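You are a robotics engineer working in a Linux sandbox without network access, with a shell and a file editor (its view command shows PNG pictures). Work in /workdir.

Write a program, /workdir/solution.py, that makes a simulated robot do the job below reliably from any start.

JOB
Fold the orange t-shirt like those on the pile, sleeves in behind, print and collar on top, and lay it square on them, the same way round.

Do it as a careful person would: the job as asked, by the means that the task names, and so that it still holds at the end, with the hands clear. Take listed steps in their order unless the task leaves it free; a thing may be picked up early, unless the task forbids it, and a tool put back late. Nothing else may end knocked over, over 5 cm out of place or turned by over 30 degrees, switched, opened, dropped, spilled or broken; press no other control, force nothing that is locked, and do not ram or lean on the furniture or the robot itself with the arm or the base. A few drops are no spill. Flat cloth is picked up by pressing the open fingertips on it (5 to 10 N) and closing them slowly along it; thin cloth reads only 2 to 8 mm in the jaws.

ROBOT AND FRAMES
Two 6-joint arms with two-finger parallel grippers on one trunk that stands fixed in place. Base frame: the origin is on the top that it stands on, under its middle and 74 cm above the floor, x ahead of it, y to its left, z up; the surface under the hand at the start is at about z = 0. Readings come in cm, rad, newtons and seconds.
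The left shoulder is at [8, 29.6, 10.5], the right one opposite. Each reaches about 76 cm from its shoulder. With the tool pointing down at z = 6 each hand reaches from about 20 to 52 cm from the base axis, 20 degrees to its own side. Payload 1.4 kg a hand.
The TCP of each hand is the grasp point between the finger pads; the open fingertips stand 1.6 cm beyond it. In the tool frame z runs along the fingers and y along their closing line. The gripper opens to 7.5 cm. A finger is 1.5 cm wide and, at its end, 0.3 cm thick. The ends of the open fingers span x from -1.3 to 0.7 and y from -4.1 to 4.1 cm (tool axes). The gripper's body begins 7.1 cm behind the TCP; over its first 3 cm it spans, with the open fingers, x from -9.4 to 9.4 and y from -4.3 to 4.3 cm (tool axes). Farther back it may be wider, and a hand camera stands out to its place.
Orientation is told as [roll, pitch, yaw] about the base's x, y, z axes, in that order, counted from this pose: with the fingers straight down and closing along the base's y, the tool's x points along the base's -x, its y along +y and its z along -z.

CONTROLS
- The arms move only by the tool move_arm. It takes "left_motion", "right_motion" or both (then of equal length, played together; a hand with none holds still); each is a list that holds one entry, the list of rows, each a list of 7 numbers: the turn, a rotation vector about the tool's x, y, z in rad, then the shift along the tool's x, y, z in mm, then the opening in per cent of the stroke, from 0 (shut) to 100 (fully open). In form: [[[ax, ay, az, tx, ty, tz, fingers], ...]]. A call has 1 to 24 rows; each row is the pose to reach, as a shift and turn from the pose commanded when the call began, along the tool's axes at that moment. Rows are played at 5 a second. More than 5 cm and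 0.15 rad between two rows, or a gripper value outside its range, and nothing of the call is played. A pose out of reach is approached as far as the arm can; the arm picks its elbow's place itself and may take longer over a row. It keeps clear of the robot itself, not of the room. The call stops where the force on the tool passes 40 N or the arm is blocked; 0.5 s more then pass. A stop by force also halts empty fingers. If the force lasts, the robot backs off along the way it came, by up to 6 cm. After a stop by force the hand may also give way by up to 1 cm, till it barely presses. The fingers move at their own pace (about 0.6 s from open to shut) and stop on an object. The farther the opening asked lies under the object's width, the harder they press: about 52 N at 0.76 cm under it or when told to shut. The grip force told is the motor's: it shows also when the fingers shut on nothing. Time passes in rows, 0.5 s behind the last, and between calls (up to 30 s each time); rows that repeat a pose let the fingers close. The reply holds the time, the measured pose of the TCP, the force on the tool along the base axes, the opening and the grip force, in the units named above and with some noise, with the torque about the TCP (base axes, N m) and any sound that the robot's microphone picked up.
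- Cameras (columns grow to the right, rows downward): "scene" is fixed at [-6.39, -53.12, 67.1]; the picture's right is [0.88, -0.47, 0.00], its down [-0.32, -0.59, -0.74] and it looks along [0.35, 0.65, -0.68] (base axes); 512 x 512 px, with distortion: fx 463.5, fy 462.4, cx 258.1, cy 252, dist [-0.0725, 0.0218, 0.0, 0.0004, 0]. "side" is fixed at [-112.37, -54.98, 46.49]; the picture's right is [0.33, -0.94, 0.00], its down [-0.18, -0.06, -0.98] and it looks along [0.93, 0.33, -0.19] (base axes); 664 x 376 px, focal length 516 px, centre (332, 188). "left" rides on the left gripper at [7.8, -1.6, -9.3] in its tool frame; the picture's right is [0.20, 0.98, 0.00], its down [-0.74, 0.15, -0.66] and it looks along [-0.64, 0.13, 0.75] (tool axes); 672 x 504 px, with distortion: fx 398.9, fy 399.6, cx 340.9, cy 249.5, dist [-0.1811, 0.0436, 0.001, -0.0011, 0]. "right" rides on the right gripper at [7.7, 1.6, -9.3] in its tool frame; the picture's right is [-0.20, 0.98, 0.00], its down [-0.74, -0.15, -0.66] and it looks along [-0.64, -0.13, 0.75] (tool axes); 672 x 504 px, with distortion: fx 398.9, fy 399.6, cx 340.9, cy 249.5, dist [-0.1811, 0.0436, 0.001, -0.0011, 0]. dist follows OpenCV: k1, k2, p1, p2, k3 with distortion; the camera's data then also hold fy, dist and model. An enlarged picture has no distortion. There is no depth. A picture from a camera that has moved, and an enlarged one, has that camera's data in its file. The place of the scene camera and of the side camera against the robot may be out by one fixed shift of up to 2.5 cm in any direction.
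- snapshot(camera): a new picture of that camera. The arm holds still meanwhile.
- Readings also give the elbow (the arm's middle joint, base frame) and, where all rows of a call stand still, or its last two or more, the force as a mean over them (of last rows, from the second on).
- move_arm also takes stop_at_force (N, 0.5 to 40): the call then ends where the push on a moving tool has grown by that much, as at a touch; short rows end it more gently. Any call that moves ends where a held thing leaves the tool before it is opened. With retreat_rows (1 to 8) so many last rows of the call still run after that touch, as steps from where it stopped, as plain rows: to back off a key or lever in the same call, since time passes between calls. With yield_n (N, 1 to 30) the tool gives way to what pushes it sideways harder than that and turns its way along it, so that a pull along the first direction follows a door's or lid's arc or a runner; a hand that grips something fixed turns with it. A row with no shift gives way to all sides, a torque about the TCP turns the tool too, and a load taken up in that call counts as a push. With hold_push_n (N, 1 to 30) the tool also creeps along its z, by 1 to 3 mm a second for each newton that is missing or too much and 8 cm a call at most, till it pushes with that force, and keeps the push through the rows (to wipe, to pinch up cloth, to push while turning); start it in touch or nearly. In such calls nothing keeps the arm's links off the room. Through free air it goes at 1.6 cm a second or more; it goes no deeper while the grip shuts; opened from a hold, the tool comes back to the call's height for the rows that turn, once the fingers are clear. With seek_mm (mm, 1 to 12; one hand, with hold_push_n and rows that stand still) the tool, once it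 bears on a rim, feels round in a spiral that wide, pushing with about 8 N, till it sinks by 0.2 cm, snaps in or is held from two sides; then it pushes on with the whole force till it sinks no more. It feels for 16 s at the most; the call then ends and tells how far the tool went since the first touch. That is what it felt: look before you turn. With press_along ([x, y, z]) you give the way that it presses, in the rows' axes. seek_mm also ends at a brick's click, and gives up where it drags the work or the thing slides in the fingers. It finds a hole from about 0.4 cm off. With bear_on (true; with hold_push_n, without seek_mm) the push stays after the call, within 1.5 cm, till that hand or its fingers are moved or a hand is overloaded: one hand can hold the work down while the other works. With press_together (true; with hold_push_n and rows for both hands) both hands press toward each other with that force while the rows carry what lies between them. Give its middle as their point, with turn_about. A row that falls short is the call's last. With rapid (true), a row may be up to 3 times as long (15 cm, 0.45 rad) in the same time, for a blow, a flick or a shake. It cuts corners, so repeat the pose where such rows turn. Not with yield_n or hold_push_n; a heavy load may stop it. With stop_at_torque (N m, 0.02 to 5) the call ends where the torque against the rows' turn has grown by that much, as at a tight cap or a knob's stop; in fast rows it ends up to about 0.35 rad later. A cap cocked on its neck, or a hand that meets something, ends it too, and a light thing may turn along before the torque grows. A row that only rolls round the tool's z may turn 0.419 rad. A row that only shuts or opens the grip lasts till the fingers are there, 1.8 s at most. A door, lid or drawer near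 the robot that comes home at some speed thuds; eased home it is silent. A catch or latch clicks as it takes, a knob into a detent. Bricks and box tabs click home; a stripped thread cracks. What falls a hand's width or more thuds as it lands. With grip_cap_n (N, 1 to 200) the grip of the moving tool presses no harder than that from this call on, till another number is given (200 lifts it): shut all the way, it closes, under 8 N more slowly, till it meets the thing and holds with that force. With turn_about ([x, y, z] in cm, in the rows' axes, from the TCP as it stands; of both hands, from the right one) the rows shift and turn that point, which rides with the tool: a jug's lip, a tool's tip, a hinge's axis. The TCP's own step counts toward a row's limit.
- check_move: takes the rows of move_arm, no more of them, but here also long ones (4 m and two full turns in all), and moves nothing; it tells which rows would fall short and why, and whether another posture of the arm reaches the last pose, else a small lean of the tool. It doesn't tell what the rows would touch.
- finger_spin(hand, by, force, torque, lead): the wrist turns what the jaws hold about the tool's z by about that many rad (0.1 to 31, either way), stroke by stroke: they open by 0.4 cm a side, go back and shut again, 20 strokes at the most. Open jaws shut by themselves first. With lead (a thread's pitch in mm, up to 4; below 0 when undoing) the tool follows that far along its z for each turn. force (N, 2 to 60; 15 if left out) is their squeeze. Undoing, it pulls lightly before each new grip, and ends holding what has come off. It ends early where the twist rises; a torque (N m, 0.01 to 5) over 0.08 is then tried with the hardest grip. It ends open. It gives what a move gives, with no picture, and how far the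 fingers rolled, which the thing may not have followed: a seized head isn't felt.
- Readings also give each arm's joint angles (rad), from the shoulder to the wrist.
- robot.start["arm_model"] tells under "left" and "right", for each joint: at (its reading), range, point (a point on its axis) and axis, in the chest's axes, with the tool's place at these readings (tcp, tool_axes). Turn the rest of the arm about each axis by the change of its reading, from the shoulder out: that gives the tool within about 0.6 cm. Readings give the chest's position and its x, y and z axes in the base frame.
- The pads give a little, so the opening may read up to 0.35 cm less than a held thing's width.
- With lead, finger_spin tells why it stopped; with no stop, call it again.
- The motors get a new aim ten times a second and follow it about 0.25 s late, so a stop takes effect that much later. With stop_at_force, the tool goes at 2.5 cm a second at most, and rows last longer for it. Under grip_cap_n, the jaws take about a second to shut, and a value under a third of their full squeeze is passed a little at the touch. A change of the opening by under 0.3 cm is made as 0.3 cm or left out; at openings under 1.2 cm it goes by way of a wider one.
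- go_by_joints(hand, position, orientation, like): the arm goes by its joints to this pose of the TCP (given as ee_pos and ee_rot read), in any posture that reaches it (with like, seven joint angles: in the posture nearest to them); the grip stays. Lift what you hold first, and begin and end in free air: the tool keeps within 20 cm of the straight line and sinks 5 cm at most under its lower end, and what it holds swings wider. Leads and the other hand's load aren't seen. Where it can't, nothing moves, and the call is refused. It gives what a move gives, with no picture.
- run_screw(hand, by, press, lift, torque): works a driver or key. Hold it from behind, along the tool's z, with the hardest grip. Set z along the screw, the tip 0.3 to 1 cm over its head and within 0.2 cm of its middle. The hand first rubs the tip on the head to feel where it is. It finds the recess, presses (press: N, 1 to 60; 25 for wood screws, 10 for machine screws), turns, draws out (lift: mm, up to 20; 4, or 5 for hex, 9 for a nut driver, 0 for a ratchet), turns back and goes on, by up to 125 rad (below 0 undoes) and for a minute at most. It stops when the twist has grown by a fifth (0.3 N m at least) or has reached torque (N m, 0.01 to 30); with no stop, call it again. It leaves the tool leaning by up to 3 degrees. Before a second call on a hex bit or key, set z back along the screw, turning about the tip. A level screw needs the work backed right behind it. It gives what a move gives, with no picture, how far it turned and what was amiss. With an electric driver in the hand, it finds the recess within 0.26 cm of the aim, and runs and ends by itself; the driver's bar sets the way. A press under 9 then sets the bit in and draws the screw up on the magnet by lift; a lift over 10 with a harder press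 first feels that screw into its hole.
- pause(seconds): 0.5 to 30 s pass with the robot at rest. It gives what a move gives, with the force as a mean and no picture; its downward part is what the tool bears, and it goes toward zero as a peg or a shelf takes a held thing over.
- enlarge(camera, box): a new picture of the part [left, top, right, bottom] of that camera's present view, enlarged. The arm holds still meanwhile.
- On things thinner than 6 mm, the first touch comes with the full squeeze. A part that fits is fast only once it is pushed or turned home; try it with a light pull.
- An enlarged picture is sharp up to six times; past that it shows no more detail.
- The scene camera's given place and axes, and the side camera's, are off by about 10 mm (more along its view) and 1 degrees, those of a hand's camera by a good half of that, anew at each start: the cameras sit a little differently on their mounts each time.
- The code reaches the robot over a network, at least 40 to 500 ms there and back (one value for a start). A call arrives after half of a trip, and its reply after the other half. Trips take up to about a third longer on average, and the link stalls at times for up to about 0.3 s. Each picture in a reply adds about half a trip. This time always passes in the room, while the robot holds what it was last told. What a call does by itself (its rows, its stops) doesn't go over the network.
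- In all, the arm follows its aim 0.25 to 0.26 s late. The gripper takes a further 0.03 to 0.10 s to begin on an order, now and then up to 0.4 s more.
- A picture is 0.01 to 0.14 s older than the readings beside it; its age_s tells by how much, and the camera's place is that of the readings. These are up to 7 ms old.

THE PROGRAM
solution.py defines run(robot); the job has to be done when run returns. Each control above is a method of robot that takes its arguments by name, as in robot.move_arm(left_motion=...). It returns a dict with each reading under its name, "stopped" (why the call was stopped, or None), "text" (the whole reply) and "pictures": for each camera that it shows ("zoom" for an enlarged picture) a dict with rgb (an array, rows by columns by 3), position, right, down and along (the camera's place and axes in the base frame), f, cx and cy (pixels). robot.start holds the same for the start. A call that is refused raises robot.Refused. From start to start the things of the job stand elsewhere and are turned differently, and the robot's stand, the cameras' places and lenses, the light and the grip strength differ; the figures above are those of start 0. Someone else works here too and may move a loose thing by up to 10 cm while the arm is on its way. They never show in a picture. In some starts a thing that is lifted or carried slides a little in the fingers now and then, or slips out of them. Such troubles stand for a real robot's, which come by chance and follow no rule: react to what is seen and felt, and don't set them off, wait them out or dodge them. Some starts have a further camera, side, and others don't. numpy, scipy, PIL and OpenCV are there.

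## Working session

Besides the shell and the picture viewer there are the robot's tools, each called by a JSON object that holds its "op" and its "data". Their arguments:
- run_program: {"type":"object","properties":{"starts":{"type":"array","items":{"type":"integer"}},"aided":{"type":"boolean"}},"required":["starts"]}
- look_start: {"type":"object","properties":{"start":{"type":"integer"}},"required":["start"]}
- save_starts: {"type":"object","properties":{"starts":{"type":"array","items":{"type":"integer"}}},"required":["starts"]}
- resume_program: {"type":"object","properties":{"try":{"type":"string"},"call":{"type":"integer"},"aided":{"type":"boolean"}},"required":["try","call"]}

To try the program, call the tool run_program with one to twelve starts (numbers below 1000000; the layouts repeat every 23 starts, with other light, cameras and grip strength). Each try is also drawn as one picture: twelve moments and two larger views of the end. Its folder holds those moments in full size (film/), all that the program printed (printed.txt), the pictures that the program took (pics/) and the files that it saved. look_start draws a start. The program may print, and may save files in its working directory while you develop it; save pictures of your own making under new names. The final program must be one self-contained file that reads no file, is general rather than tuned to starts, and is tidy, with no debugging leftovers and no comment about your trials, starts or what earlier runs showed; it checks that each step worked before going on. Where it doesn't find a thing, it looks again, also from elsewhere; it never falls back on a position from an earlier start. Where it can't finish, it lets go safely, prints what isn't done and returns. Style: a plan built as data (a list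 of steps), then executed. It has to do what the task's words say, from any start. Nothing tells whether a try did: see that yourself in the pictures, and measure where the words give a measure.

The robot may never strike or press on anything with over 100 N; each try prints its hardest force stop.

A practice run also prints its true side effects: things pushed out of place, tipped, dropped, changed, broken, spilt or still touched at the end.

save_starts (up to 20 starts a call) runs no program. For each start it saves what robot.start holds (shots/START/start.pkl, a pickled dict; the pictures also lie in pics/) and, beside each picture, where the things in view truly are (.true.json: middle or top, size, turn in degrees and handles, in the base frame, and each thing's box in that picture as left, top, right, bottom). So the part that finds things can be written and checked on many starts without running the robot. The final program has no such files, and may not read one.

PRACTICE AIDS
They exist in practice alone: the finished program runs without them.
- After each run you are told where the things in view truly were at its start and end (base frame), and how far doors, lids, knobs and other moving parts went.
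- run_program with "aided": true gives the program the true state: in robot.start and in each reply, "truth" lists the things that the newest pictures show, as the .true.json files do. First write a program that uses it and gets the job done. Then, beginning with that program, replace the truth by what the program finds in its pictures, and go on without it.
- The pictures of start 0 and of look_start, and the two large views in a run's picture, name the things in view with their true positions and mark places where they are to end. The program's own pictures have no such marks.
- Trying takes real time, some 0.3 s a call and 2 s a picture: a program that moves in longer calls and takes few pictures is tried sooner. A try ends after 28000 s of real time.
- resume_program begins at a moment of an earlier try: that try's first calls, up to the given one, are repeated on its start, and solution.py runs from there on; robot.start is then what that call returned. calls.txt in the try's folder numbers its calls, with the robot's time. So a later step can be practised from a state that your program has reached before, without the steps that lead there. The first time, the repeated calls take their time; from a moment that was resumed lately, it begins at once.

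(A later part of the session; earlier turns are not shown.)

```bash
cd /workdir && cat src/p6_shape.py src/p9_places.py; cat dry4.py
```

```text
# ---------------------------------------------------------------- the shirt's shape
# Points of the shirt are given as (out from its middle line, up from its hem).

HEM_CORNER, ARMPIT, CUFF_END, SLEEVE_END, NECK = np.array(
    [[16.5, 0.0], [16.5, 28.3], [20.6, 27.2], [26.6, 36.0], [5.5, 47.0]])
HALF_PATTERN = np.array([[0.0, 0.0], HEM_CORNER, ARMPIT, CUFF_END, SLEEVE_END, [15.5, 42.6], NECK, [0.0, 46.2]])
LENGTH = NECK[1]
PACKET_HOLD = LENGTH / 2 - 5.5
MOST_CREASES = 3.5


def mirrored(points):
    return np.array(points, float) * [-1, 1]


def box(width, low, high):
    """Points all over a rectangle that lies along the middle line."""
    return np.array([[out, up] for out in np.linspace(-width / 2, width / 2, 2 + int(width / 9))
                     for up in np.linspace(low, high, 2 + int((high - low) / 4))])


def along_edges(corners):
    """Points a cm apart along an open polygon, and its outward normals there."""
    points, normals = [], []
    for start, end in zip(corners, corners[1:]):
        count = round(np.linalg.norm(end - start))
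        points += [start + (end - start) * (step + 0.5) / count for step in range(count)]
        normals += [unit(end - start)[::-1] * [1, -1]] * count
    return np.array(points), np.array(normals)


PATTERN, PATTERN_NORMALS = (np.concatenate([half, half[::-1] * [-1, 1]]) for half in along_edges(HALF_PATTERN))


class Placement:
    """Where the shirt's own axes lie on the table; `sense` tells on which side "out" is."""

    def __init__(self, origin, collar, sense):
        self.origin, self.collar, self.sense = np.asarray(origin, float), collar, sense
        self.axes = np.stack([heading(collar - sense * np.pi / 2), heading(collar)], -2)

    def on_table(self, points):
        points = np.asarray(points, float)
        return (self.origin[..., None, :] if points.ndim > 1 else self.origin) + points @ self.axes

    def on_shirt(self, points):
        return (points[..., :2] - self.origin) @ self.axes.T


def agreement(shirt, placement, chosen, tolerance):
    """How well the chosen points of the pattern lie on the shirt's rim: up to 1, and under 0 off the cloth."""
    grid = shirt.grid
    cells = np.clip(np.rint((placement.on_table(PATTERN[chosen]) - grid.corner) / grid.cell), 0, len(shirt.depth) - 1)
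    cells = tuple(np.moveaxis(cells.astype(int), -1, 0))
    facing = (shirt.outward[cells] * (PATTERN_NORMALS[chosen] @ placement.axes)).sum(-1)
    depth = shirt.depth[cells]
    return np.exp(-0.5 * (depth / tolerance) ** 2) * np.maximum(facing, 0) ** 3 - np.clip(-0.4 - depth / 5, 0, 1)


def fit_pattern(shirt, weights, tolerance=1.3):
    """The placements in which the weighted part of the pattern fits the rim, as (score, placement)."""
    chosen = weights > 0
    pivot, random = np.average(PATTERN, 0, weights), np.random.default_rng(0)

    def placed(poses):
        turned = Placement(np.zeros(2), poses[..., 2], poses[..., 3]).on_table(pivot)
        return Placement(poses[..., :2] - turned, poses[..., 2], poses[..., 3])

    def score(poses, tolerance):
        return agreement(shirt, placed(poses), chosen, tolerance) @ weights[chosen] / weights.sum()

    rim = shirt.rim[::int(1.3 / shirt.grid.cell)]
    poses = np.concatenate([np.c_[rim + Placement((0, 0), collar, sense).on_table(pivot - anchor),
                                  np.tile([collar, sense], (len(rim), 1))]
                            for anchor in (HEM_CORNER, ARMPIT) for sense in (1, -1)
                            for collar in np.radians(np.arange(-180, 180, 6))])
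    poses, fits = poses[np.argsort(-score(poses, 2.0))[:400]], []
    while len(poses) and len(fits) < 6:
        best = poses[0]
        poses = poses[(np.linalg.norm(poses[:, :2] - best[:2], axis=1) + 20 * np.abs(wrap(poses[:, 2] - best[2])) > 8)
                      | (poses[:, 3] != best[3])]
        for spread in np.geomspace(1.2, 0.08, 9):
            tries = best + spread * random.normal(size=(100, 4)) * [1, 1, 0.06, 0] * (np.arange(100) > 0)[:, None]
            best = tries[score(tries, tolerance).argmax()]
        fits.append((score(best, tolerance), placed(best)))
    return sorted(fits, key=lambda fit: -fit[0])


CORNERS = np.array([[-0.5, 0.0], [0.5, 0.0], [0.5, 1.0], [-0.5, 1.0]])
FREE_WEIGHTS = 1.0 * (PATTERN[:, 0] > -7.5)
HEMLESS_WEIGHTS = FREE_WEIGHTS * (PATTERN[:, 1] > 1.0)
SLEEVELESS_WEIGHTS = FREE_WEIGHTS * (PATTERN[:, 0] < 16.6) * np.where(PATTERN[:, 1] > 30.0, 1.5, 1.0)


def side_ends(shirt, side):
    """The hem corner and the sleeve's end of the side at positive "out"."""
    return [shirt.tip(side.on_table(corner), way @ side.axes)
            for corner, way in ((HEM_CORNER, [1.0, -1.0]), (SLEEVE_END, [1.0, 0.2]))]


def open_sides(shirt):
    """The placements whose side at positive "out" lies open from the hem to the neck, as (score, placement)."""
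    fits = [(score - 0.02 * max(np.linalg.norm(side.on_shirt(side_ends(shirt, side)[0]) - HEM_CORNER) - 3.0, 0), side)
            for weights in (HEMLESS_WEIGHTS, SLEEVELESS_WEIGHTS) for score, side in fit_pattern(shirt, weights)[:3]]
    sides = []
    for score, side in sorted(fits, key=lambda fit: -fit[0]):
        if score > 0.58 and all(side.sense != other.sense and abs(wrap(side.collar - other.collar)) < 0.6 for _, other in sides):
            sides.append((score, side))
    return sides


class Form:
    """A stage of the folding as it was measured: its axes, its size, the points to take it by and its marks."""

    def __init__(self, shape, size, handles, marks=None):
        self.shape, self.size, self.handles, self.marks = shape, size, handles, marks


def as_pile(shape, size, top):
    return Pile(shape.on_table([0, size[1] / 2]), shape.collar, size, top)


def as_half_open(shirt, width):
    """The shirt if it lies flat on its face with one side folded in; its size is the fold's "out" at both ends."""
    score, side = fit_pattern(shirt, 0.25 * FREE_WEIGHTS + SLEEVELESS_WEIGHTS)[0]
    ends = side_ends(shirt, side)
    shape = Placement(side.origin, side.collar, -side.sense)
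    out, up = shape.on_shirt(shirt.rim).T
    on_fold = (out > 3) & (up > 4) & (up < 39)
    if score < 0.83 or on_fold.sum() < 20 or shirt.print_area > 2.5:
        return None
    if (np.linalg.norm(side.on_shirt(np.array(ends)) - [HEM_CORNER, SLEEVE_END], axis=1) > [2.5, 7.0]).any():
        return None
    line = np.polyfit(up[on_fold], out[on_fold], 1)
    folds = np.polyval(line, [HEM_CORNER[1], SLEEVE_END[1]])
    bulge = np.abs(out - np.polyval(line, up))[on_fold].max()
    if bulge > 1.5 or (np.abs(folds - width / 2) > [2.5, 2.0]).any() or np.ptp(folds) > 2.9:
        return None
    return Form(shape, folds, ends)


def as_rectangle(shirt, like, size, tolerance):
    """The placement and the size of the shirt if it is a rectangle of about some size."""
    shape, seen = shirt.rectangle(like)
    beyond = np.abs(shape.on_shirt(shirt.rim) - [0, seen[1] / 2]) - seen / 2
    if (np.abs(seen - size) > tolerance).any() or shirt.area < 0.88 * seen.prod() or beyond.max() > min(tolerance):
        return None, None
    return shape, seen


def as_strip(shirt, like, width):
    """The shirt if both its sides are folded in, to be taken by its shoulders."""
    shape, size = as_rectangle(shirt, like, [width, LENGTH - 0.7], [2.2, 2.5])
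    if not shape or shirt.print_area > 6.0:
        return None
    return Form(shape, size, [shirt.tip(shape.on_table([sign * size[0] / 2, size[1] - 2.0]), [0.75 * sign, 0.65] @ shape.axes)
                              for sign in (-1, 1)])


def as_packet(shirt, like, size):
    """The shirt if it is smooth and folded up with its print and collar on top, to be taken at both sides."""
    shape, size = as_rectangle(shirt, like, size, [1.9, 1.7])
    marks = find_marks(shirt.views, shape, shirt.height + 1.2) if shape else None
    if marks is None or np.abs(shape.on_shirt(marks)[:, 0]).max() > 2.1:
        return None
    if crease_area(shirt.views, shape, size, marks[1]) > MOST_CREASES:
        return None
    handles = [shirt.nearest(shape.on_table([sign * (size[0] / 2 + 1.0), PACKET_HOLD])) for sign in (1, -1)]
    return Form(shape, size, handles, shape.on_shirt(marks))


def as_stacked(stack, like, packet, pile):
    """The packet, known by its size and its marks, if it lies in shape on the pile. Its handles are its corners."""
    marks = find_marks(stack.views, like, stack.height + 1.2)
    if marks is None:
        return None
    off_pile = pile.distance(stack.rim_at([1.0, pile.top - 1.0])[:, ::4]).min(0)
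    rim = stack.rim_at([pile.top - 0.5, pile.top + 1.5])[:, ::4]

    def guessed(guess):
        """The axes and the size for a place, a turn, and how far the sides, the fold and the open end have grown out."""
        shape = Placement(guess[:2] - guess[4] * heading(guess[2]), guess[2], -1)
        return shape, packet.size + [2 * guess[3], guess[4] + guess[5]]

    def misfits(guess):
        top = as_pile(*guessed(guess), pile.top)
        return np.r_[0.25 * np.minimum(top.distance(rim).min(0), off_pile),
                     (Placement(guess[:2], guess[2], -1).on_table(packet.marks) - marks[:, :2]).ravel(),
                     guess[3:] * [1.5, 1.0, 1.0]]

    start = [*(marks[0, :2] - packet.marks[0] @ like.axes), like.collar, 0.0, 0.0, 0.0]
    fit = optimize.least_squares(misfits, start, loss="soft_l1", f_scale=0.4)
    shape, size = guessed(fit.x)
    as_stacked.info = (4 * fit.fun[:-7].max(), fit.fun[-7:-3], size, crease_area(stack.views, shape, size, marks[1]))
    if fit.fun[:-7].max() > 0.25 * 2.5 or np.abs(fit.fun[-7:-3]).max() > 2.0:
        return None
    return Form(shape, size, shape.on_table(CORNERS * size), shape.on_shirt(marks))


# ---------------------------------------------------------------- choosing where to work
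# The costs take one placement or many at once.

def placements(cost, random, near=None, count=4):
    """Placements that cost little and differ from each other, as (cost, placement), the best first."""
    def placed(poses):
        return Placement(poses[..., :2], poses[..., 2], poses[..., 3])

    if near:
        poses = random.normal([*near.on_table([0, 15]), near.collar, near.sense], [12, 12, 0.8, 0], (4000, 4))
        poses[:, :2] -= 15 * heading(poses[:, 2])
    else:
        poses = np.c_[random.uniform([-5, -45, -np.pi], [65, 45, np.pi], (8000, 3)), random.choice([-1, 1], 8000)]
    costs, share = cost(placed(poses)), len(poses) // 40
    for spread in (3.0, 2.0, 1.0):
        more = np.repeat(poses[np.argsort(costs)[:share]], 8, 0)
        more += spread * random.normal(size=more.shape) * [1, 1, 0.04, 0]
        poses, costs, share = np.r_[poses, more], np.r_[costs, cost(placed(more))], 2 * share // 3
    for _ in range(count):
        best = poses[costs.argmin()]
        yield costs.min(), placed(best)
        costs = costs + 999 * (np.linalg.norm((poses - best) * [1, 1, 25, 9], axis=1) < 4.0)


def pair_awkwardness(room, first, second, heights=0.0):
    """The awkwardness of two tracks, with each given to the hand that suits it."""
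    return np.minimum(room.awkwardness(first, second, heights), room.awkwardness(second, first, heights))


def lay_out_cost(room, goal, hands, span, drop):
    """For laying out cloth that hangs `drop` cm down from one or two hands."""
    heights = np.array([drop + 1, drop / 2, 3])
    tracks = {hand: goal.on_table([[-drop, up], [-drop / 2, up], [0, up]]) for hand, up in zip(hands, (-span / 2, span / 2))}
    covered = goal.on_table(np.concatenate([box(np.clip(span, 16, 34), -drop, 0), box(span + 6, -4, 1)])[:, ::-1])
    if len(hands) == 2:
        return room.overlap(covered) + room.awkwardness(**tracks, heights=heights)
    return room.overlap(covered) + room.strain(hands[0], tracks[hands[0]], heights).sum(-1)


def packet_cost(room, packet, width):
    """For taking a packet near its open corners."""
    grips = np.array([[width / 2, PACKET_HOLD], [width / 2 - 3, 8.0]])
    return (room.awkwardness(packet.on_table(grips), packet.on_table(mirrored(grips)), [0, 22])
            + 30.0 * soft_excess(np.abs(wrap(packet.collar - room.pile.collar)) - 1.2, 0.15) ** 2)


def strip_cost(room, strip, width):
    """For the half fold and for the grip after it."""
    track = np.array([[width / 2 - 1.5, up] for up in (LENGTH - 2, LENGTH / 2, 1.5)])
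    return (pair_awkwardness(room, strip.on_table(track), strip.on_table(mirrored(track)), [0, 20, 0.3])
            + np.sqrt(1 + packet_cost(room, folded(strip), width)))


def half_open(width):
    """Points on and in the shirt with its first side folded in."""
    return np.concatenate([np.minimum(PATTERN[::4], [width / 2, 99]), box(14, 6, 40) - [3, 0]])


def free_tracks(shape, width):
    """The tracks of the hem corner and of the sleeve's end when the second side is folded in."""
    return [shape.on_table(mirrored([corner, [width / 2, up]])) for corner, up in ((HEM_CORNER, 2), (SLEEVE_END, 42))]


def spread_cost(room, shape, width, hands):
    """For laying the shirt out by hem and shoulder, held in these hands, folding its other side and turning its collar to the robot."""
    tracks = (shape.on_table([[out + width / 2, up] for out in (-4 - drop, -26, -10, 0)])
              for up, drop in zip((2, 42), FOLD_LINE_DROPS))
    return (room.awkwardness(**dict(zip(hands, tracks)), heights=[39, 25, 13, 2])
            + 1.5 * room.awkwardness(**dict(zip(hands, free_tracks(shape, width))))
            + room.overlap(shape.on_table(half_open(width))) + 3.0 * np.abs(wrap(shape.collar - np.pi)))


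def drags(room, shape, handles, cost, random, care):
    """Places that cost less, to which flat cloth can be drawn without pushing any of it, as (handles, goal)."""
    def total(goal, pair):
        start, end = np.broadcast_arrays(shape.on_table(handles[:, :2]), goal.on_table(handles[:, :2]))
        way = np.linalg.norm(end - start, axis=-1)
        pulled = np.maximum(*(((end - start) * unit((start + end)[..., [index], :] - start - end + 1e-9)).sum(-1)
                              for index in pair))
        pushed = np.delete(np.maximum(0.85 * way - pulled, 0), pair, -1)
        tracks = (np.stack([start[..., index, :], end[..., index, :]], -2) for index in pair)
        return cost(goal) + pair_awkwardness(room, *tracks, [0, 2]) + care * (pushed ** 2).sum(-1) + 0.1 * way.max(-1)

    pairs = sorted(itertools.combinations(range(len(handles)), 2),
                   key=lambda pair: pair_awkwardness(room, *shape.on_table(handles[list(pair), :2])[:, None]))
    found = [(value, handles[list(pair)], goal) for pair in pairs[:14]
             for value, goal in placements(lambda goal: total(goal, pair), random, shape)]
    return [entry[1:] for entry in sorted(found, key=lambda entry: entry[0])[:12]]


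def square_on(pile, size):
    return Placement(pile.centre - size[1] / 2 * pile.axes[1], pile.collar, -1)


def landing(pile, size, shift):
    """Where to lay the packet, on the pile but for a shift, and at what slant, for both arms to come nearest to that."""
    def within_reach(slant):
        goal = square_on(pile, size)
        goal.origin += shift
        for hand, (share, reach) in itertools.product(HANDS, ((0.87, 76.6), (0.0, 78.1))):
            held = np.array([SIDE[hand] * (size[0] / 2 - 3), PACKET_HOLD - 0.6])
            out = goal.on_table(held - share * np.multiply(*hanging(held, slant))) - ARM_BASE[hand]
            goal.origin -= max(np.linalg.norm(out) - reach, 0) * unit(out)
        return np.linalg.norm(goal.origin - square_on(pile, size).origin - shift) + 2.0 * abs(slant), goal, slant

    return min(map(within_reach, np.linspace(-0.6, 0.6, 25)), key=lambda choice: choice[0])[1:]
# planning-only chain from the work place on:  dry4.py seed layouts...
from maps import *
import lib,sys,time,st
np.set_printoptions(precision=1, suppress=True)
W=18.8; rng=np.random.default_rng(int(sys.argv[1])); ims=[]
def noisy(P,s=1.0):
    c=P.on_table([0,15]); a=P.collar+s*0.05*rng.normal(); return Placement(c+s*1.2*rng.normal(size=2)-15*heading(a),a,P.sense)
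SH=[np.minimum(PATTERN,[W/2,99]),np.clip(PATTERN,[-W/2,-9],[W/2,99]),CORNERS*[W+1.5,22.8]]
Job.find_pile_again=lambda *a:None
for k in map(int,sys.argv[2:]):
    t=time.process_time(); job=Job.__new__(Job); job.room=room=room_of(k); job.random=rng; job.width=W; out='L%d'%k; shapes=[]
    places=sorted(((*p,h) for h in (HANDS,HANDS[::-1]) for p in placements(lambda s:spread_cost(room,s,W,h),rng)),key=lambda p:p[0])
    P=noisy(places[0][1]); n=0; job.free_place=P.on_table([-3,23])
    for _ in range(9):
        poly=P.on_table(SH[n]); job.shirt=s=st.from_mask(inside(poly,st.G.points),np.zeros(st.G.points.shape[:2],bool),st.G); s.views=0; lib.find_marks=lambda v,sh,h:at_height(P.on_table([[0,7.5],[0,21.5]]),h); lib.crease_area=lambda *a:0; shapes.append((poly,[(200,0,0),(0,140,0),(0,0,255)][n]))
        job.form=[lambda:as_half_open(s,W),lambda:as_strip(s,P,W),lambda:as_packet(s,P,np.array([W+1.5,22.8]))][n]()
        if not job.form: out+=' noform'; break
        for options,cov,known in PLAN[n+1].propose(job):
            m=possible(room,options)
            if m: break
        else: out+=' STUCK'; break
        slid=list(known)==['shape']; miss=max(abs(Rotation.from_matrix(m.route.wishes[-1,i].T@pose_of(h,m.route.ways[h][-1])[1]).as_rotvec()[2]) for i,h in enumerate(m.grips))
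        if slid: G=known['shape']; out+=' slide(%.0f,%.0f)'%(np.linalg.norm(G.on_table([0,15])-P.on_table([0,15])),np.degrees(wrap(G.collar-P.collar))); P=noisy(G,.4); continue
        out+=' %s%.1f/%.0f'%('FHD'[n],m.cost,np.degrees(miss)); n+=1
        if n==2: P=noisy(folded(P),.4)
        if n==3: out+=' short %.1f'%np.linalg.norm(known["shape"].origin-square_on(room.pile,job.form.size).origin); break
    print(out,'cpu%.0f'%(time.process_time()-t),flush=True); cv2.imwrite('/tmp/map%02d.png'%k,mapimg(room,shapes,'L%d'%k,0.38))
```

```bash
cd /workdir && cat src/p2_motion.py; cat u16.py; cat src/dev2.py
```

```text
# ---------------------------------------------------------------- moving

class Failure(Exception):
    """A step did not work."""


class NoWay(Failure):
    """The arms cannot get somewhere, and have not moved."""


class Slip(Failure):
    """Cloth has slid out from between the fingers."""


class Room:
    """What the arms have to keep clear of: the table, the wall and the pile."""

    def __init__(self):
        self.walls = []
        self.edges = []
        self.pile = None

    def wall_distance(self, points):
        distance = np.full(np.shape(points)[:-1], 99.0)
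        for normal, offset in self.walls:
            distance = np.minimum(distance, offset - points[..., :2] @ normal)
        return distance

    def clearance(self, points):
        """How far points on the table are from the wall, the edges and what stands on it."""
        distances = [self.wall_distance(points), np.linalg.norm(points, axis=-1) - 5.5]
        distances += [offset + 2.0 - points @ normal for normal, offset in self.edges]
        distances += [np.linalg.norm(points - base, axis=-1) - 5.0 for base in ARM_BASE.values()]
        if self.pile:
            distances.append(self.pile.distance(points))
        return np.minimum.reduce(distances)

    def overlap(self, points):
        """The cost of cloth that lies on these points, for reaching near or into things."""
        excess = np.maximum(3.0 - self.clearance(points), 0) ** 2
        return 0.5 * excess.max(-1) + excess.mean(-1)

    def strain(self, hand, points, heights=0.0):
        """The cost of points that lie outside a hand's easy reach; at no height, for a pinch."""
        out = points - ARM_BASE[hand]
        reach = np.linalg.norm(out, axis=-1)
        near, far = (np.interp(heights, [0, 1, 28, 50, 62], limits) for limits in ([18, 14, 20, 24, 26], [50, 70, 72, 66, 56]))
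        share = np.clip(-out @ ARM_BASE[hand] / (reach ** 2 + 1), 0, 1)
        excesses = [near - reach, reach - far, 8 - self.wall_distance(points),
                    11 - np.linalg.norm(ARM_BASE[hand] + share[..., None] * out, axis=-1),
                    22 - np.linalg.norm(points - ARM_BASE[OTHER[hand]], axis=-1), 4 - points[..., 0] - 0.5 * np.abs(points[..., 1]),
                    6 - self.pile.distance(points) - 3 * np.array(heights)]
        excesses += [3 - offset + points @ normal - 3 * np.array(heights) for normal, offset in self.edges]
        return sum(soft_excess(excess, 1.5) ** 2 for excess in excesses) / 3

    def awkwardness(self, left, right, heights=0.0):
        """The strain on both hands, and how near the arms come to crossing, summed along two tracks."""
        apart = np.maximum(cross(unit(right - ARM_BASE["right"]), left - right),
                           cross(unit(left - ARM_BASE["left"]), left - right))
        return (self.strain("left", left, heights) + self.strain("right", right, heights)
                + soft_excess(11 - apart, 1.5) ** 2 / 3).sum(-1)

    def leeway(self, balls, floor=-9.0):
        """By how many cm the parts of an arm could still come nearer to things."""
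        hand, fingers = slice(0, len(HAND_BALLS)), 4
        heights = balls[..., 2] - RADII
        if self.pile:
            heights = heights - self.pile.top * np.clip(1.5 - self.pile.distance(balls[..., :2]) / RADII, 0, 1)
        outward = unit(balls[..., -2, :2] - balls[..., -1, :2])
        other_shoulder = balls[..., -1:, :] * [1, -1, 1] + np.outer([5.0, 13.0], UP)
        return np.concatenate([
            (self.wall_distance(balls) - RADII)[..., :-2] - 2.5,
            gaps(balls[..., :-3, :], RADII[:-3], STAND_BALLS[:, :3], STAND_BALLS[:, 3]) - 2.0,
            gaps(balls[..., :-6, :], RADII[:-6], other_shoulder, 7.5) - 2.5,
            gaps(balls[..., hand, :], RADII[hand], balls[..., -5:, :], RADII[-5:]) - 2.0,
            heights[..., fingers:-1] - 1.5, (heights[..., hand].min(-1) - floor)[..., None],
            ((balls[..., WRIST_BALL, :2] - balls[..., -1, :2]) * outward).sum(-1, keepdims=True) - 7.0], -1)

    def crowding(self, balls, floor=-9.0, margin=0.0):
        """By how many cm an arm comes nearer to things than it should."""
        return np.maximum(margin - self.leeway(balls, floor).min(-1), 0)


def arms_crowding(balls, others, margin=0.0):
    return np.maximum(2.0 + margin - gap(balls, RADII, others, RADII), 0)


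def passable(crowding, limit):
    """Whether a way is nowhere more crowded than a limit, or than its ends are."""
    return crowding.max() <= max(limit, crowding[0] + 0.3, min(crowding[-1], limit + 0.8) + 0.3)


TRAVEL_HEIGHT, TRAVEL_SPEED = 11.0, 28.0
TRAVEL_WEIGHTS = np.array([1.5, 1.2, 1.0, 0.8, 0.8, 0.7])
TRIM_GAIN = np.array([1.0, 1.1, 0.85, 0.6, 1.1, 1.0])
DRAWN_IN = np.array([-0.7, 1.9, 1.2, 0.0])
PARKINGS = np.array([[yaw, *bends, 0.0, 0.0] for yaw in np.arange(-2.2, 2.3, 0.2)
                     for bends in ((-0.3, 1.6, 1.3), (-0.7, 1.9, 1.3), (-0.3, 1.2, 1.4))])


class Arms:
    """Plans the arms' ways in joint angles and plays them as rows."""

    def __init__(self, robot, room):
        self.robot, self.room = robot, room
        self.reading = robot.start
        self.random = np.random.default_rng(0)
        self.command, self.joints, self.lead, self.bias = {}, {}, {}, {}
        self.misread = dict.fromkeys(HANDS, np.zeros(6))
        self.opening = {hand: self.width(hand) if self.reading[hand + "_finger_force"] < 5 else 0.0
                        for hand in HANDS}
        for hand in HANDS:
            self.take_over(hand, self.read_joints(hand))

    def width(self, hand):
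        return self.reading[hand + "_width"]

    def read_pose(self, hand):
        turn = Rotation.from_euler("xyz", self.reading[hand + "_ee_rot"]).as_matrix()
        return np.array(self.reading[hand + "_ee_pos"]), turn @ TOOL_DOWN

    def read_joints(self, hand):
        return joints_for(hand, *self.read_pose(hand))[0]

    def measured_joints(self, hand):
        return self.read_joints(hand) + self.misread[hand]

    def measured(self, hand):
        return tip_of(hand, self.measured_joints(hand))

    def pose(self, hand):
        return tip_of(hand, self.joints[hand])

    def balls(self, hand):
        return balls_of(hand, self.joints[hand], self.opening[hand])

    def take_over(self, hand, joints):
        """Go on from joint angles, as they are read, that the robot holds as its command."""
        self.command[hand] = pose_of(hand, joints)
        self.joints[hand] = joints + self.misread[hand]
        self.lead[hand], self.bias[hand] = np.zeros(6), np.zeros(6)

    def play(self, ways, speed=20.0, openings=None, rest=0, rows=1, **options):
        """Go through lists of joint angles together, at one speed (cm/s) or at one for each leg."""
        openings = openings or {}
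        legs = max([len(way) for way in ways.values()] + [1])
        ways = {hand: np.array([self.joints[hand]] + list(ways.get(hand, [self.joints[hand]] * legs)))
                for hand in HANDS if hand in ways or hand in openings}
        fine = np.linspace(0, legs, 12 * legs + 1)

        def between(way, places):
            return np.stack([np.interp(places, np.arange(legs + 1), angles) for angles in way.T], -1)

        effort, speed = np.full(len(fine) - 1, 1e-6), np.repeat(np.broadcast_to(speed, legs), 12)
        for hand, way in ways.items():
            positions, axes = pose_of(hand, between(way, fine))
            effort = np.maximum.reduce([effort,
                                        np.linalg.norm(np.diff(positions, axis=0), axis=1) * 5 / speed,
                                        angle_between(axes[1:], axes[:-1]) / np.clip(speed / 110, 0.1, 0.3)])
        clock = np.concatenate([[0], np.cumsum(effort)])
        count = max(int(np.ceil(clock[-1])), rows)
        places = np.interp(np.linspace(0, clock[-1], count + 1)[1:], clock, fine)
        places = np.concatenate([places, [legs] * rest])
        shares = np.minimum(np.arange(1, count + rest + 1) / count, 1)
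        self.send({hand: between(way, places) for hand, way in ways.items()},
                  {hand: self.opening[hand] + shares * (openings.get(hand, self.opening[hand])
                                                        - self.opening[hand]) for hand in ways}, **options)

    def send(self, joint_rows, opening_rows, **options):
        """Play rows of joint angles, each aimed ahead by what the joints' friction holds back."""
        for first in range(0, len(next(iter(joint_rows.values()))), 24):
            motions, rapid = {}, False
            for hand in joint_rows:
                origin, frame = self.command[hand]
                rows = []
                for joints, opening in zip(joint_rows[hand][first:first + 24],
                                           opening_rows[hand][first:first + 24]):
                    self.lead[hand] = np.clip(self.lead[hand] + 1.5 * (joints - self.joints[hand]),
                                              -JOINT_FRICTION, JOINT_FRICTION)
                    aim = np.clip(joints + self.lead[hand] + self.bias[hand] + JOINT_DROOP - self.misread[hand],
                                  JOINT_LOW[hand] + 0.02, JOINT_HIGH[hand] - 0.02)
                    position, axes = pose_of(hand, aim)
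                    rapid |= bool(np.linalg.norm(position - self.command[hand][0]) > 4.8
                                  or angle_between(axes, self.command[hand][1]) > 0.145)
                    self.joints[hand], self.opening[hand] = joints, float(opening)
                    self.command[hand] = position, axes
                    rows.append([*Rotation.from_matrix(frame.T @ axes).as_rotvec().tolist(),
                                 *(10 * frame.T @ (position - origin)).tolist(),
                                 float(np.clip(100 * opening / STROKE, 0, 100))])
                motions[hand + "_motion"] = [rows]
            self.reading = self.robot.move_arm(**motions, **options, **({"rapid": True} if rapid else {}))
            if self.reading["stopped"] or "out of reach" in self.reading["text"]:
                reason = self.reading["stopped"] or "a pose was out of reach"
                for hand in joint_rows:
                    self.settle(hand)
                raise Slip(reason) if "left the tool" in reason else Failure(reason)

    def settle(self, hand):
        """After a call that ended early, command the pose that the hand is in, with the elbow bent upward."""
        joints, like = self.read_joints(hand), np.array(self.reading[hand + "_joint angles"])
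        self.take_over(hand, joints)
        if like[3] < 0.45:
            like[[1, 3, 4]] = joints[1:4] = joints[1:4] + (0.8 - joints[2]) * np.array([-0.5, 1.0, -0.5])
        with contextlib.suppress(self.robot.Refused):
            self.reading = self.robot.go_by_joints(hand=hand, position=pose_of(hand, joints)[0].tolist(),
                                                   orientation=list(self.reading[hand + "_ee_rot"]), like=like.tolist())
            self.take_over(hand, self.read_joints(hand) if self.reading["stopped"] else joints)

    def trim(self, hands, tolerance=0.3):
        """Take out what the soft joints have stayed short of their aim."""
        hands = [hand for hand in hands
                 if np.linalg.norm(self.measured(hand)[0] - self.pose(hand)[0]) > tolerance]
        for hand in hands:
            error = np.clip(self.joints[hand] - self.measured_joints(hand), -0.08, 0.08)
            self.bias[hand] = self.bias[hand] + TRIM_GAIN * error
            self.lead[hand] = np.where(error * np.sign(self.lead[hand]) < -0.006,
                                       -0.4 * self.lead[hand], self.lead[hand])
        if hands:
            self.play({hand: [self.joints[hand]] for hand in hands})

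    def curves(self, hand, start, goal, opening, spread):
        """Smooth ways to joint angles that keep clear of the room, as (cost, way, balls), the best first."""
        share = np.linspace(0, 1, 33)[:, None]
        guides = np.tile(start + np.array([[1 / 3], [2 / 3]]) * (goal - start), (150, 1, 1))
        guides[1::3, :, 1:5] += self.random.uniform(0.3, 1.5, (50, 1, 1)) * (DRAWN_IN - guides[1::3, :, 1:5])
        noise = self.random.normal(size=(150, 1, 6)) + 0.6 * self.random.normal(size=(150, 2, 6))
        guides += noise * np.linspace(0, spread, 150)[:, None, None]
        ways = ((1 - share) ** 3 * start + share ** 3 * goal
                + 3 * share * (1 - share) * ((1 - share) * guides[:, :1] + share * guides[:, 1:]))
        ways = np.clip(ways, np.minimum.reduce([JOINT_LOW[hand] + 0.1, start, goal]),
                       np.maximum.reduce([JOINT_HIGH[hand] - 0.1, start, goal]))
        balls = balls_of(hand, ways, np.linspace(self.opening[hand], opening, len(share)))
        tips = balls[..., :2, :].mean(-2)
        low = np.minimum.reduce([end[2] - 2.0 + 0.7 * np.linalg.norm((tips - end)[..., :2], axis=-1)
                                 for end in tips[0, [0, -1]]])
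        crowding = self.room.crowding(balls, np.minimum(TRAVEL_HEIGHT, low) - 2.0, 2.0)
        cost = np.linalg.norm(np.diff(ways, axis=1) * TRAVEL_WEIGHTS, axis=-1).sum(-1) + 0.3 * crowding.sum(-1)
        return [(cost[i], ways[i], balls[i]) for i in np.argsort(cost) if passable(crowding[i], 2.3)]

    def ways_between(self, starts, goals, openings):
        """Ways to joint angles for one or both arms at once that clear the room and each other, if there are any."""
        for spread in (0.7, 1.2, 1.8):
            choices = [self.curves(hand, starts[hand], goals[hand], openings[hand], spread)[:150 if len(goals) == 1 else 12]
                       if hand in goals else [(0.0, None, balls_of(hand, starts[hand], min(self.opening[hand], openings[hand])))]
                       for hand in HANDS]
            pairs = [(left, right, arms_crowding(left[2], right[2], 2.0)) for left, right in itertools.product(*choices)]
            pairs = [pair for pair in pairs if passable(pair[2], 2.0)]
            if pairs:
                pair = min(pairs, key=lambda pair: pair[0][0] + pair[1][0] + 0.3 * pair[2].sum())
                return {hand: way[1][1:] for hand, way in zip(HANDS, pair) if hand in goals}
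        return None

    def parking(self, hand, balls, radii):
        """A drawn-back posture that keeps away from balls that stand for the other arm's work."""
        balls, radii = balls.reshape(-1, 3), np.broadcast_to(radii, balls.shape[:-1]).ravel()
        postures = np.concatenate([PARKINGS, [self.joints[hand]]])
        turned_in = np.c_[np.full(len(postures), -0.6 * SIDE[hand]), postures[:, 1:]]
        swept = balls_of(hand, np.linspace(postures, turned_in, 9))
        crowding = self.room.crowding(swept, 10.0, 2.0).max(0)
        cost = (3.0 * crowding + 99.0 * (crowding > 2.0) + 9.0 * (SIDE[hand] * postures[:, 0] < -1.5)
                + np.linalg.norm(np.maximum(11.0 - gaps(swept[0], RADII, balls, radii)[:, :-2], 0), axis=1)
                + np.linalg.norm((postures - self.joints[hand]) * TRAVEL_WEIGHTS, axis=1))
        return postures[cost.argmin()]

    def detours(self, goals):
        """Series of stages that lead to the goals: at once, one arm after the other, or by way of parking."""
        yield [goals]
        parked = {hand: {hand: self.parking(hand, balls_of(other, np.linspace(self.joints[other], goals[other], 5)), RADII)}
                  for hand, other in OTHER.items()}
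        for count in range(3):
            for first, second in OTHER.items():
                for waiting in itertools.permutations((second, first)[:count]):
                    yield [parked[hand] for hand in waiting] + [{first: goals[first]}, {second: goals[second]}]

    def travel(self, goals, openings):
        """Move both arms to joint angles through free air."""
        openings = {**self.opening, **openings}
        for stages in self.detours(goals):
            starts, legs = dict(self.joints), []
            for stage in stages:
                legs.append(all(legs) and self.ways_between(starts, stage, openings))
                starts.update(stage)
            if all(legs):
                for leg in legs:
                    self.play(leg, TRAVEL_SPEED, {hand: openings[hand] for hand in leg})
                return
        raise NoWay("there is no clear way for the arms")
from t32 import *
import u13
for n in (4,15):
    job=job_for('038_start103',n); a=job.arms=arms_for(job)
    for options,*_ in spread(job):
        m=possible(job.room,options)
        if m: break
    def rep(r,start):
        J=np.stack([np.r_[[start[h]],r.ways[h]] for h in r.hands],1); fine=np.concatenate([np.linspace(p,q,4)[1:] for p,q in zip(J,J[1:])])
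        print('  ',r.possible,'%.1f'%r.cost,[job.room.leeway(balls_of(h,fine[:,i],1.0)).min(1)[:36] for i,h in enumerate(r.hands) if h=='right'])
    print([(h,g.point) for h,g in m.grips.items()],m.cost)
    a.joints={h:w[3]+(w[1]-w[2])/2 for h,w in m.postures.items()}; rep(m.route,a.joints)
    import lib
    def ga(arms,paths,axes): rep(Route(arms.room,paths,arms.joints,axes),arms.joints); raise Failure
    lib.go_along=ga
    with contextlib.suppress(Failure): go_taut(a,m,next(iter(m.grips.values())).widest)
for n,(name,kw,r,tag) in u13.calls('038_start108',[268,269]):
    if n==268: o,f=r['state']['command']['left']
    else:
        R=np.array(kw['left_motion'][0]); print(joints_for('left',o+R[:,3:6]@f.T/10,f@Rotation.from_rotvec(R[:,:3]).as_matrix())[0][:,2])


# ---- development only
import os, pickle, time, traceback, re, sys
np.set_printoptions(precision=1, suppress=True, linewidth=200)
class Spy:
    def __init__(s, robot):
        s.r = robot; s.start = robot.start; s.Refused = robot.Refused; s.n = -1; s.t0 = time.time(); s.f = open("dev.txt", "w", buffering=1); s.g = open("brief.txt", "w", buffering=1); s.tag = ""
        s.truth = None; s.piles = []; s.t = 0; s.keep("start", {}, robot.start); s.looks = 0; s.begin = s.t
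    def keep(s, name, k, r):
        r2 = dict(r); r2["pictures"] = {c: {**p, "rgb": None} for c, p in (r.get("pictures") or {}).items()}
        for c, p in (r.get("pictures") or {}).items():
            if name in ("start", "snapshot", "enlarge"): r2["pictures"][c]["png"] = cv2.imencode(".png", np.ascontiguousarray(p["rgb"]), [cv2.IMWRITE_PNG_COMPRESSION, 1])[1]
        if "arms" in vars(s): r2["state"] = {n: dict(getattr(s.arms, n)) for n in ("command", "joints", "lead", "bias", "opening")}
        with open("log.pkl", "ab") as f: pickle.dump((name, k, r2, s.tag), f)
        s.n += 1; s.t = r.get("t", s.t)
        if name == "pause": s.pause_at = s.n
        T = r.get("truth") or []
        for t in T:
            if "neck" in t: s.truth = t
        if [t for t in T if "yaw" in t]: s.piles = [t for t in T if "yaw" in t]
    def say(s, *a): print(*a, file=s.f); print(*a, file=s.g)
    def __getattr__(s, name):
        def call(**k):
            r = getattr(s.r, name)(**k); s.keep(name, k, r)
            f = lambda v: "(%.1f,%.1f,%.1f)" % tuple(v)
            line = f"#{s.n} {s.tag} {name[:4]} real={time.time()-s.t0:.0f}"
            if "t" in r: line += f" t={r['t']:.1f}"
            for h in HANDS:
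                if h + "_motion" in k:
                    s.arms.reading = r; m = s.arms.measured(h)[0]; e = m - s.arms.pose(h)[0]
                    line += f" {h[0].upper()}{len(k[h+'_motion'][0])}{f(m)} e{f(e)} F{f(r[h+'_force'])} w{r[h+'_width']}"
            odd = [l for l in r["text"].split("\n") if "out of reach" in l or "sound" in l or "heard" in l]
            if odd or r["stopped"]: s.say(line, r["stopped"] or "", *odd)
            else: print(line, file=s.f)
            return r
        return call
def draw(shirt, name, marks=(), lines=(), text=""):
    g = Grid(shirt.centre, *((20, 0.1) if shirt.height > 1 else (36, 0.18))); acc = 0; ws = 1e-12; height = shirt.height + 0.5
    for v in shirt.views:
        w = (v.steepness(g) ** 6 * (v.from_above(v.clear, g, height) > 0.99))[..., None]; acc = acc + w * v.from_above(v.rgb, g, height); ws = ws + w
    im = np.ascontiguousarray((acc / ws)[::-1, ::-1, ::-1].astype(np.uint8)); n = len(im) - 1
    px = lambda p: (n - ((np.asarray(p)[..., :2] - g.corner) / g.cell)[..., ::-1]).round().astype(np.int32)
    for p in px(shirt.rim[::6]): cv2.circle(im, tuple(map(int, p)), 0, (0, 255, 255), -1)
    for l in lines: cv2.polylines(im, [px(l)], True, (255, 255, 0), 1)
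    for t, p in marks: cv2.circle(im, tuple(map(int, px(p))), 2, (255, 0, 0), -1); cv2.putText(im, t, tuple(map(int, px(p) + 3)), 0, 0.5, (255, 0, 0), 1 + t.isupper())
    cv2.putText(im, text, (3, n - 6), 0, 0.6, (0, 255, 0), 2)
    cv2.imwrite(name, im)
class Enough(Exception): pass
LIMIT, REAL, BASE, SNAP = 9999, 3000, None, True
KEEP = ("free_place", "last_held", "form", "shape", "width", "places", "packet", "untangled", "laid", "height", "balked", "hands", "side_on_top")
_run, _Job, _possible, _holds, _pinch, _release = run, Job, possible, holds, pinch, release
def picture(job, marks=(), text=""):
    r = SPY; t = r.truth; p = job.room.pile
    draw(job.shirt, "top%02d.png" % (r.looks - 1), list(marks) + (list(zip("hhssn", t["own_corners"] + [t["neck"]])) if t else []),
         [square_on(p, p.size).on_table(CORNERS * p.size)] + ([job.form.handles] if job.packet and len(job.form.handles) == 4 else []), text)
class Job(_Job):
    def __init__(s, robot):
        global JOB, BASE
        JOB = s; now = robot.start
        if isinstance(BASE, list):
            def off(b): o = pickle.load(open("/workdir/runs/%s/state%02d.pkl" % b, "rb"))["arms"]["command"]; return sum(np.linalg.norm(o[h][0] - now[h + "_ee_pos"]) for h in HANDS)
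            BASE = min(BASE, key=off); robot.say("BASE", BASE)
        if BASE: old = pickle.load(open("/workdir/runs/%s/state%02d.pkl" % BASE, "rb")); robot.start = old["start"]
        super().__init__(robot); robot.arms = s.arms
        if BASE:
            s.old = old; s.arms.reading = now; vars(s.arms).update(old["arms"]); s.eyes.mount_error = old["mount"]
            s.room.walls, s.room.edges = old["walls"]; s.room.pile = Pile(*old["pile"]); vars(s).update(thaw(old["job"]))
            if isinstance(s.packet, tuple): s.packet = None
    def explore(s):
        SPY.tag = "survey"
        if BASE:
            views = [View.__new__(View) for _ in s.old["views"]]
            for v, o in zip(views, s.old["views"]): vars(v).update(o)
            h = s.old["height"]; p = s.room.pile; SPY.looks = 1
            s.shirt = Outline(views, Grid(p.centre, 32, 0.25), None, h) if h > p.top else Outline(views, Grid((28, 0), 58, 0.25), p, h)
            return
        super().explore(); room = s.room
        SPY.say("SURVEY", [(round(np.degrees(bearing(n))), float(o)) for n, o in room.walls + room.edges], *["%s %.0f %s %d %d" % (h[1], c, p.origin, np.degrees(p.collar), p.sense) for c, p, h in {q[2]: q for q in s.places[::-1]}.values()])
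    def look(s, expected):
        r = SPY; r.tag = "look%d" % r.looks; super().look(expected); r.tag = "work"; t = r.truth; p = s.room.pile; o = s.shirt
        r.say("LOOK %d @%d t=%.0f real=%.0f cpu=%.0f area %.0f print %.0f views %d" % (r.looks, r.pause_at, r.t, time.time() - r.t0, time.process_time(), o.area, o.print_area, len(o.views)))
        if p is not getattr(s, "told", None):
            s.told = p; r.say("   pile", p.centre, "%.1f" % (np.degrees(p.collar) - 90), p.size, "%.1f" % p.top, "true", *[(q["centre"][:2], q["yaw"]) for q in r.piles])
        if not s.packet and s.height > 1 and t: r.say("   TRUE hem, sleeves", *s.shape.on_shirt(np.array(t["own_corners"])), "neck", s.shape.on_shirt(np.array(t["neck"])), "corners", *s.shape.on_shirt(np.array(t["corners"])), "top", t["top_z"])
        if s.packet and t and r.piles:
            q = r.piles[0]; ax = heading(np.radians(q["yaw"] + np.array([0, 90]))); L = lambda v: (np.array(v)[..., :2] - q["centre"][:2]) @ ax.T
            r.say("   TRUE corners", *L(t["corners"]), "neck", L(t["neck"]), "top", t["top_z"], "piles", *[(q["centre"][:2], q["yaw"]) for q in r.piles])
        start = dict(r.start); start["pictures"] = {c: {**q, "rgb": None} for c, q in start["pictures"].items()}
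        pickle.dump({"start": start, "arms": {n: getattr(s.arms, n) for n in ("command", "joints", "lead", "bias", "opening", "misread")}, "mount": s.eyes.mount_error, "walls": (s.room.walls, s.room.edges),
                     "pile": (p.centre, p.collar, p.size, p.top), "job": freeze({k: getattr(s, k) for k in KEEP}), "height": o.height, "truth": t, "piles": r.piles, "call": r.pause_at,
                     "views": [{k: x for k, x in vars(v).items() if k not in ("green", "warmth")} for v in o.views]}, open("state%02d.pkl" % r.looks, "wb"))
        pickle.dump(dict(mask=np.packbits(o.mask), pr=np.packbits(o.print), truth=t, piles=r.piles, shape=o.mask.shape), open("mask%02d.pkl" % r.looks, "wb"))
        r.looks += 1; picture(s)
    def attempt(s, proposals):
        if SPY.t - SPY.begin > LIMIT or time.time() - SPY.t0 > REAL: raise Enough()
        s.misses = 0; made = super().attempt(proposals)
        if not made: SPY.say("   NO MOVE after", s.misses)
        return made
def freeze(x):
    if isinstance(x, Placement): return ("P", x.origin, x.collar, x.sense)
    if isinstance(x, Form): return ("F", freeze(x.shape), x.size, x.handles, x.marks)
    if isinstance(x, dict): return {k: freeze(v) for k, v in x.items()}
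    return type(x)(freeze(v) for v in x) if isinstance(x, (list, tuple)) else x
def thaw(x):
    if isinstance(x, tuple) and isinstance(x[0], str) and x[0] in "PF": return (Placement if x[0] == "P" else Form)(*thaw(x[1:]))
    if isinstance(x, dict): return {k: thaw(v) for k, v in x.items()}
    return type(x)(thaw(v) for v in x) if isinstance(x, (list, tuple)) else x
class Named(list): pass
def named(f):
    def g(*a, **k):
        o = Named(f(*a, **k)); o.name = f.__name__ + "/" + sys._getframe(1).f_code.co_name
        o.info = " ".join("%s %d %d" % (x.origin, np.degrees(x.collar), x.sense) if isinstance(x, Placement) else str(x) for x in a if isinstance(x, (Placement, tuple, float))); return o
    return g
for _n in "lay_out side_fold half_fold drag delivery".split(): globals()[_n] = named(globals()[_n])
def possible(room, options):
    m = _possible(room, options)
    if not m or sys._getframe(1).f_code.co_name != "attempt": JOB.misses = getattr(JOB, "misses", 0) + 1; return m
    SPY.say("  >", options.name, options.info, "cost %.1f after %d" % (m.cost, JOB.misses), *[h[0].upper() + str(g.point) for h, g in m.grips.items()])
    if options.name[:3] != "lay": SPY.say("   turn/miss/lean", *["%.0f/%.0f/%.0f" % tuple(np.degrees([g.path[-1][3], Rotation.from_matrix(m.route.wishes[-1, i].T @ pose_of(h, m.route.ways[h][-1])[1]).as_rotvec()[2], np.arccos(-pose_of(h, m.postures[h][2])[1][2, 2])])) for i, (h, g) in enumerate(m.grips.items())])
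    picture(JOB, [(h[0].upper(), g.point) for h, g in m.grips.items()], options.name); JOB.doing = options.name
    return m
def holds(job, step):
    ok = _holds(job, step)
    if step.check is is_packet and job.shirt.height < 2:
        o = job.shirt; sh, size = o.rectangle(job.shape); m = find_marks(o.views, sh, 2.5)
        SPY.say("   packet", size, "fill %.2f beyond %.1f" % (o.area / size.prod(), (np.abs(sh.on_shirt(o.rim) - [0, size[1] / 2]) - size / 2).max()), *(() if m is None else (*sh.on_shirt(m), "crease %.1f" % crease_area(o.views, sh, size, m[1]))))
    if step.check is is_stacked and job.packet:
        SPY.say("   stack", *[np.round(x, 1) for x in vars(as_stacked).pop("info", ())])
        if ok: p = job.room.pile; SPY.say("   seen corners", *(job.form.handles - p.centre) @ p.axes.T, "marks", *(job.form.shape.on_table(job.form.marks) - p.centre) @ p.axes.T)
    if ok: f = job.form; SPY.say("   ok", step.check.__name__, f.shape.origin, "%.0f" % np.degrees(f.shape.collar), f.size); picture(job, text=step.check.__name__)
    return ok
_open_sides = open_sides
def open_sides(shirt):
    r = _open_sides(shirt); t = SPY.truth
    if r: SPY.say("   sides", *["%.2f n%.0f" % (sc, np.linalg.norm(side.on_shirt(np.array(t["neck"])) - [0, 45.5]) if t else 0) for sc, side in r])
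    return r
def snap(*cams):
    for c in cams:
        if SNAP: SPY.snapshot(camera=c)
def pinch(arms, move):
    _pinch(arms, move); SPY.say("   widths", *[arms.width(h) for h in move.grips])
    if JOB.doing[:4] in ("half", "deli") or JOB.packet: snap(*move.grips)
def release(arms, hands):
    if JOB.doing[:7] == "lay_out" and len(hands) == 2: SPY.say("   span %.1f" % np.linalg.norm(arms.pose("left")[0] - arms.pose("right")[0]))
    if JOB.doing[:4] in ("half", "deli"): snap(*hands)
    _release(arms, hands)
STEP, BACK = 0, True
def run(robot):
    global SPY, print
    if STEP:
        code = open("/workdir/src/pb_plan.py").read(); code = code[code.index("def execute"):code.index("def run")]
        exec(code.replace("done = tries = 0", "tries = 0; done = steps_done(job, plan, STEP)").replace("yield done", "yield done\n        if not done and not BACK: raise Enough()"), globals())
    SPY = Spy(robot); _p = print
    def print(*a, **k):
        if "file" in k: _p(*a, **k)
        else: SPY.say("  !!", *a)
    try: _run(SPY)
    except Enough: SPY.say("ENOUGH")
    except Exception: SPY.say(traceback.format_exc())
```

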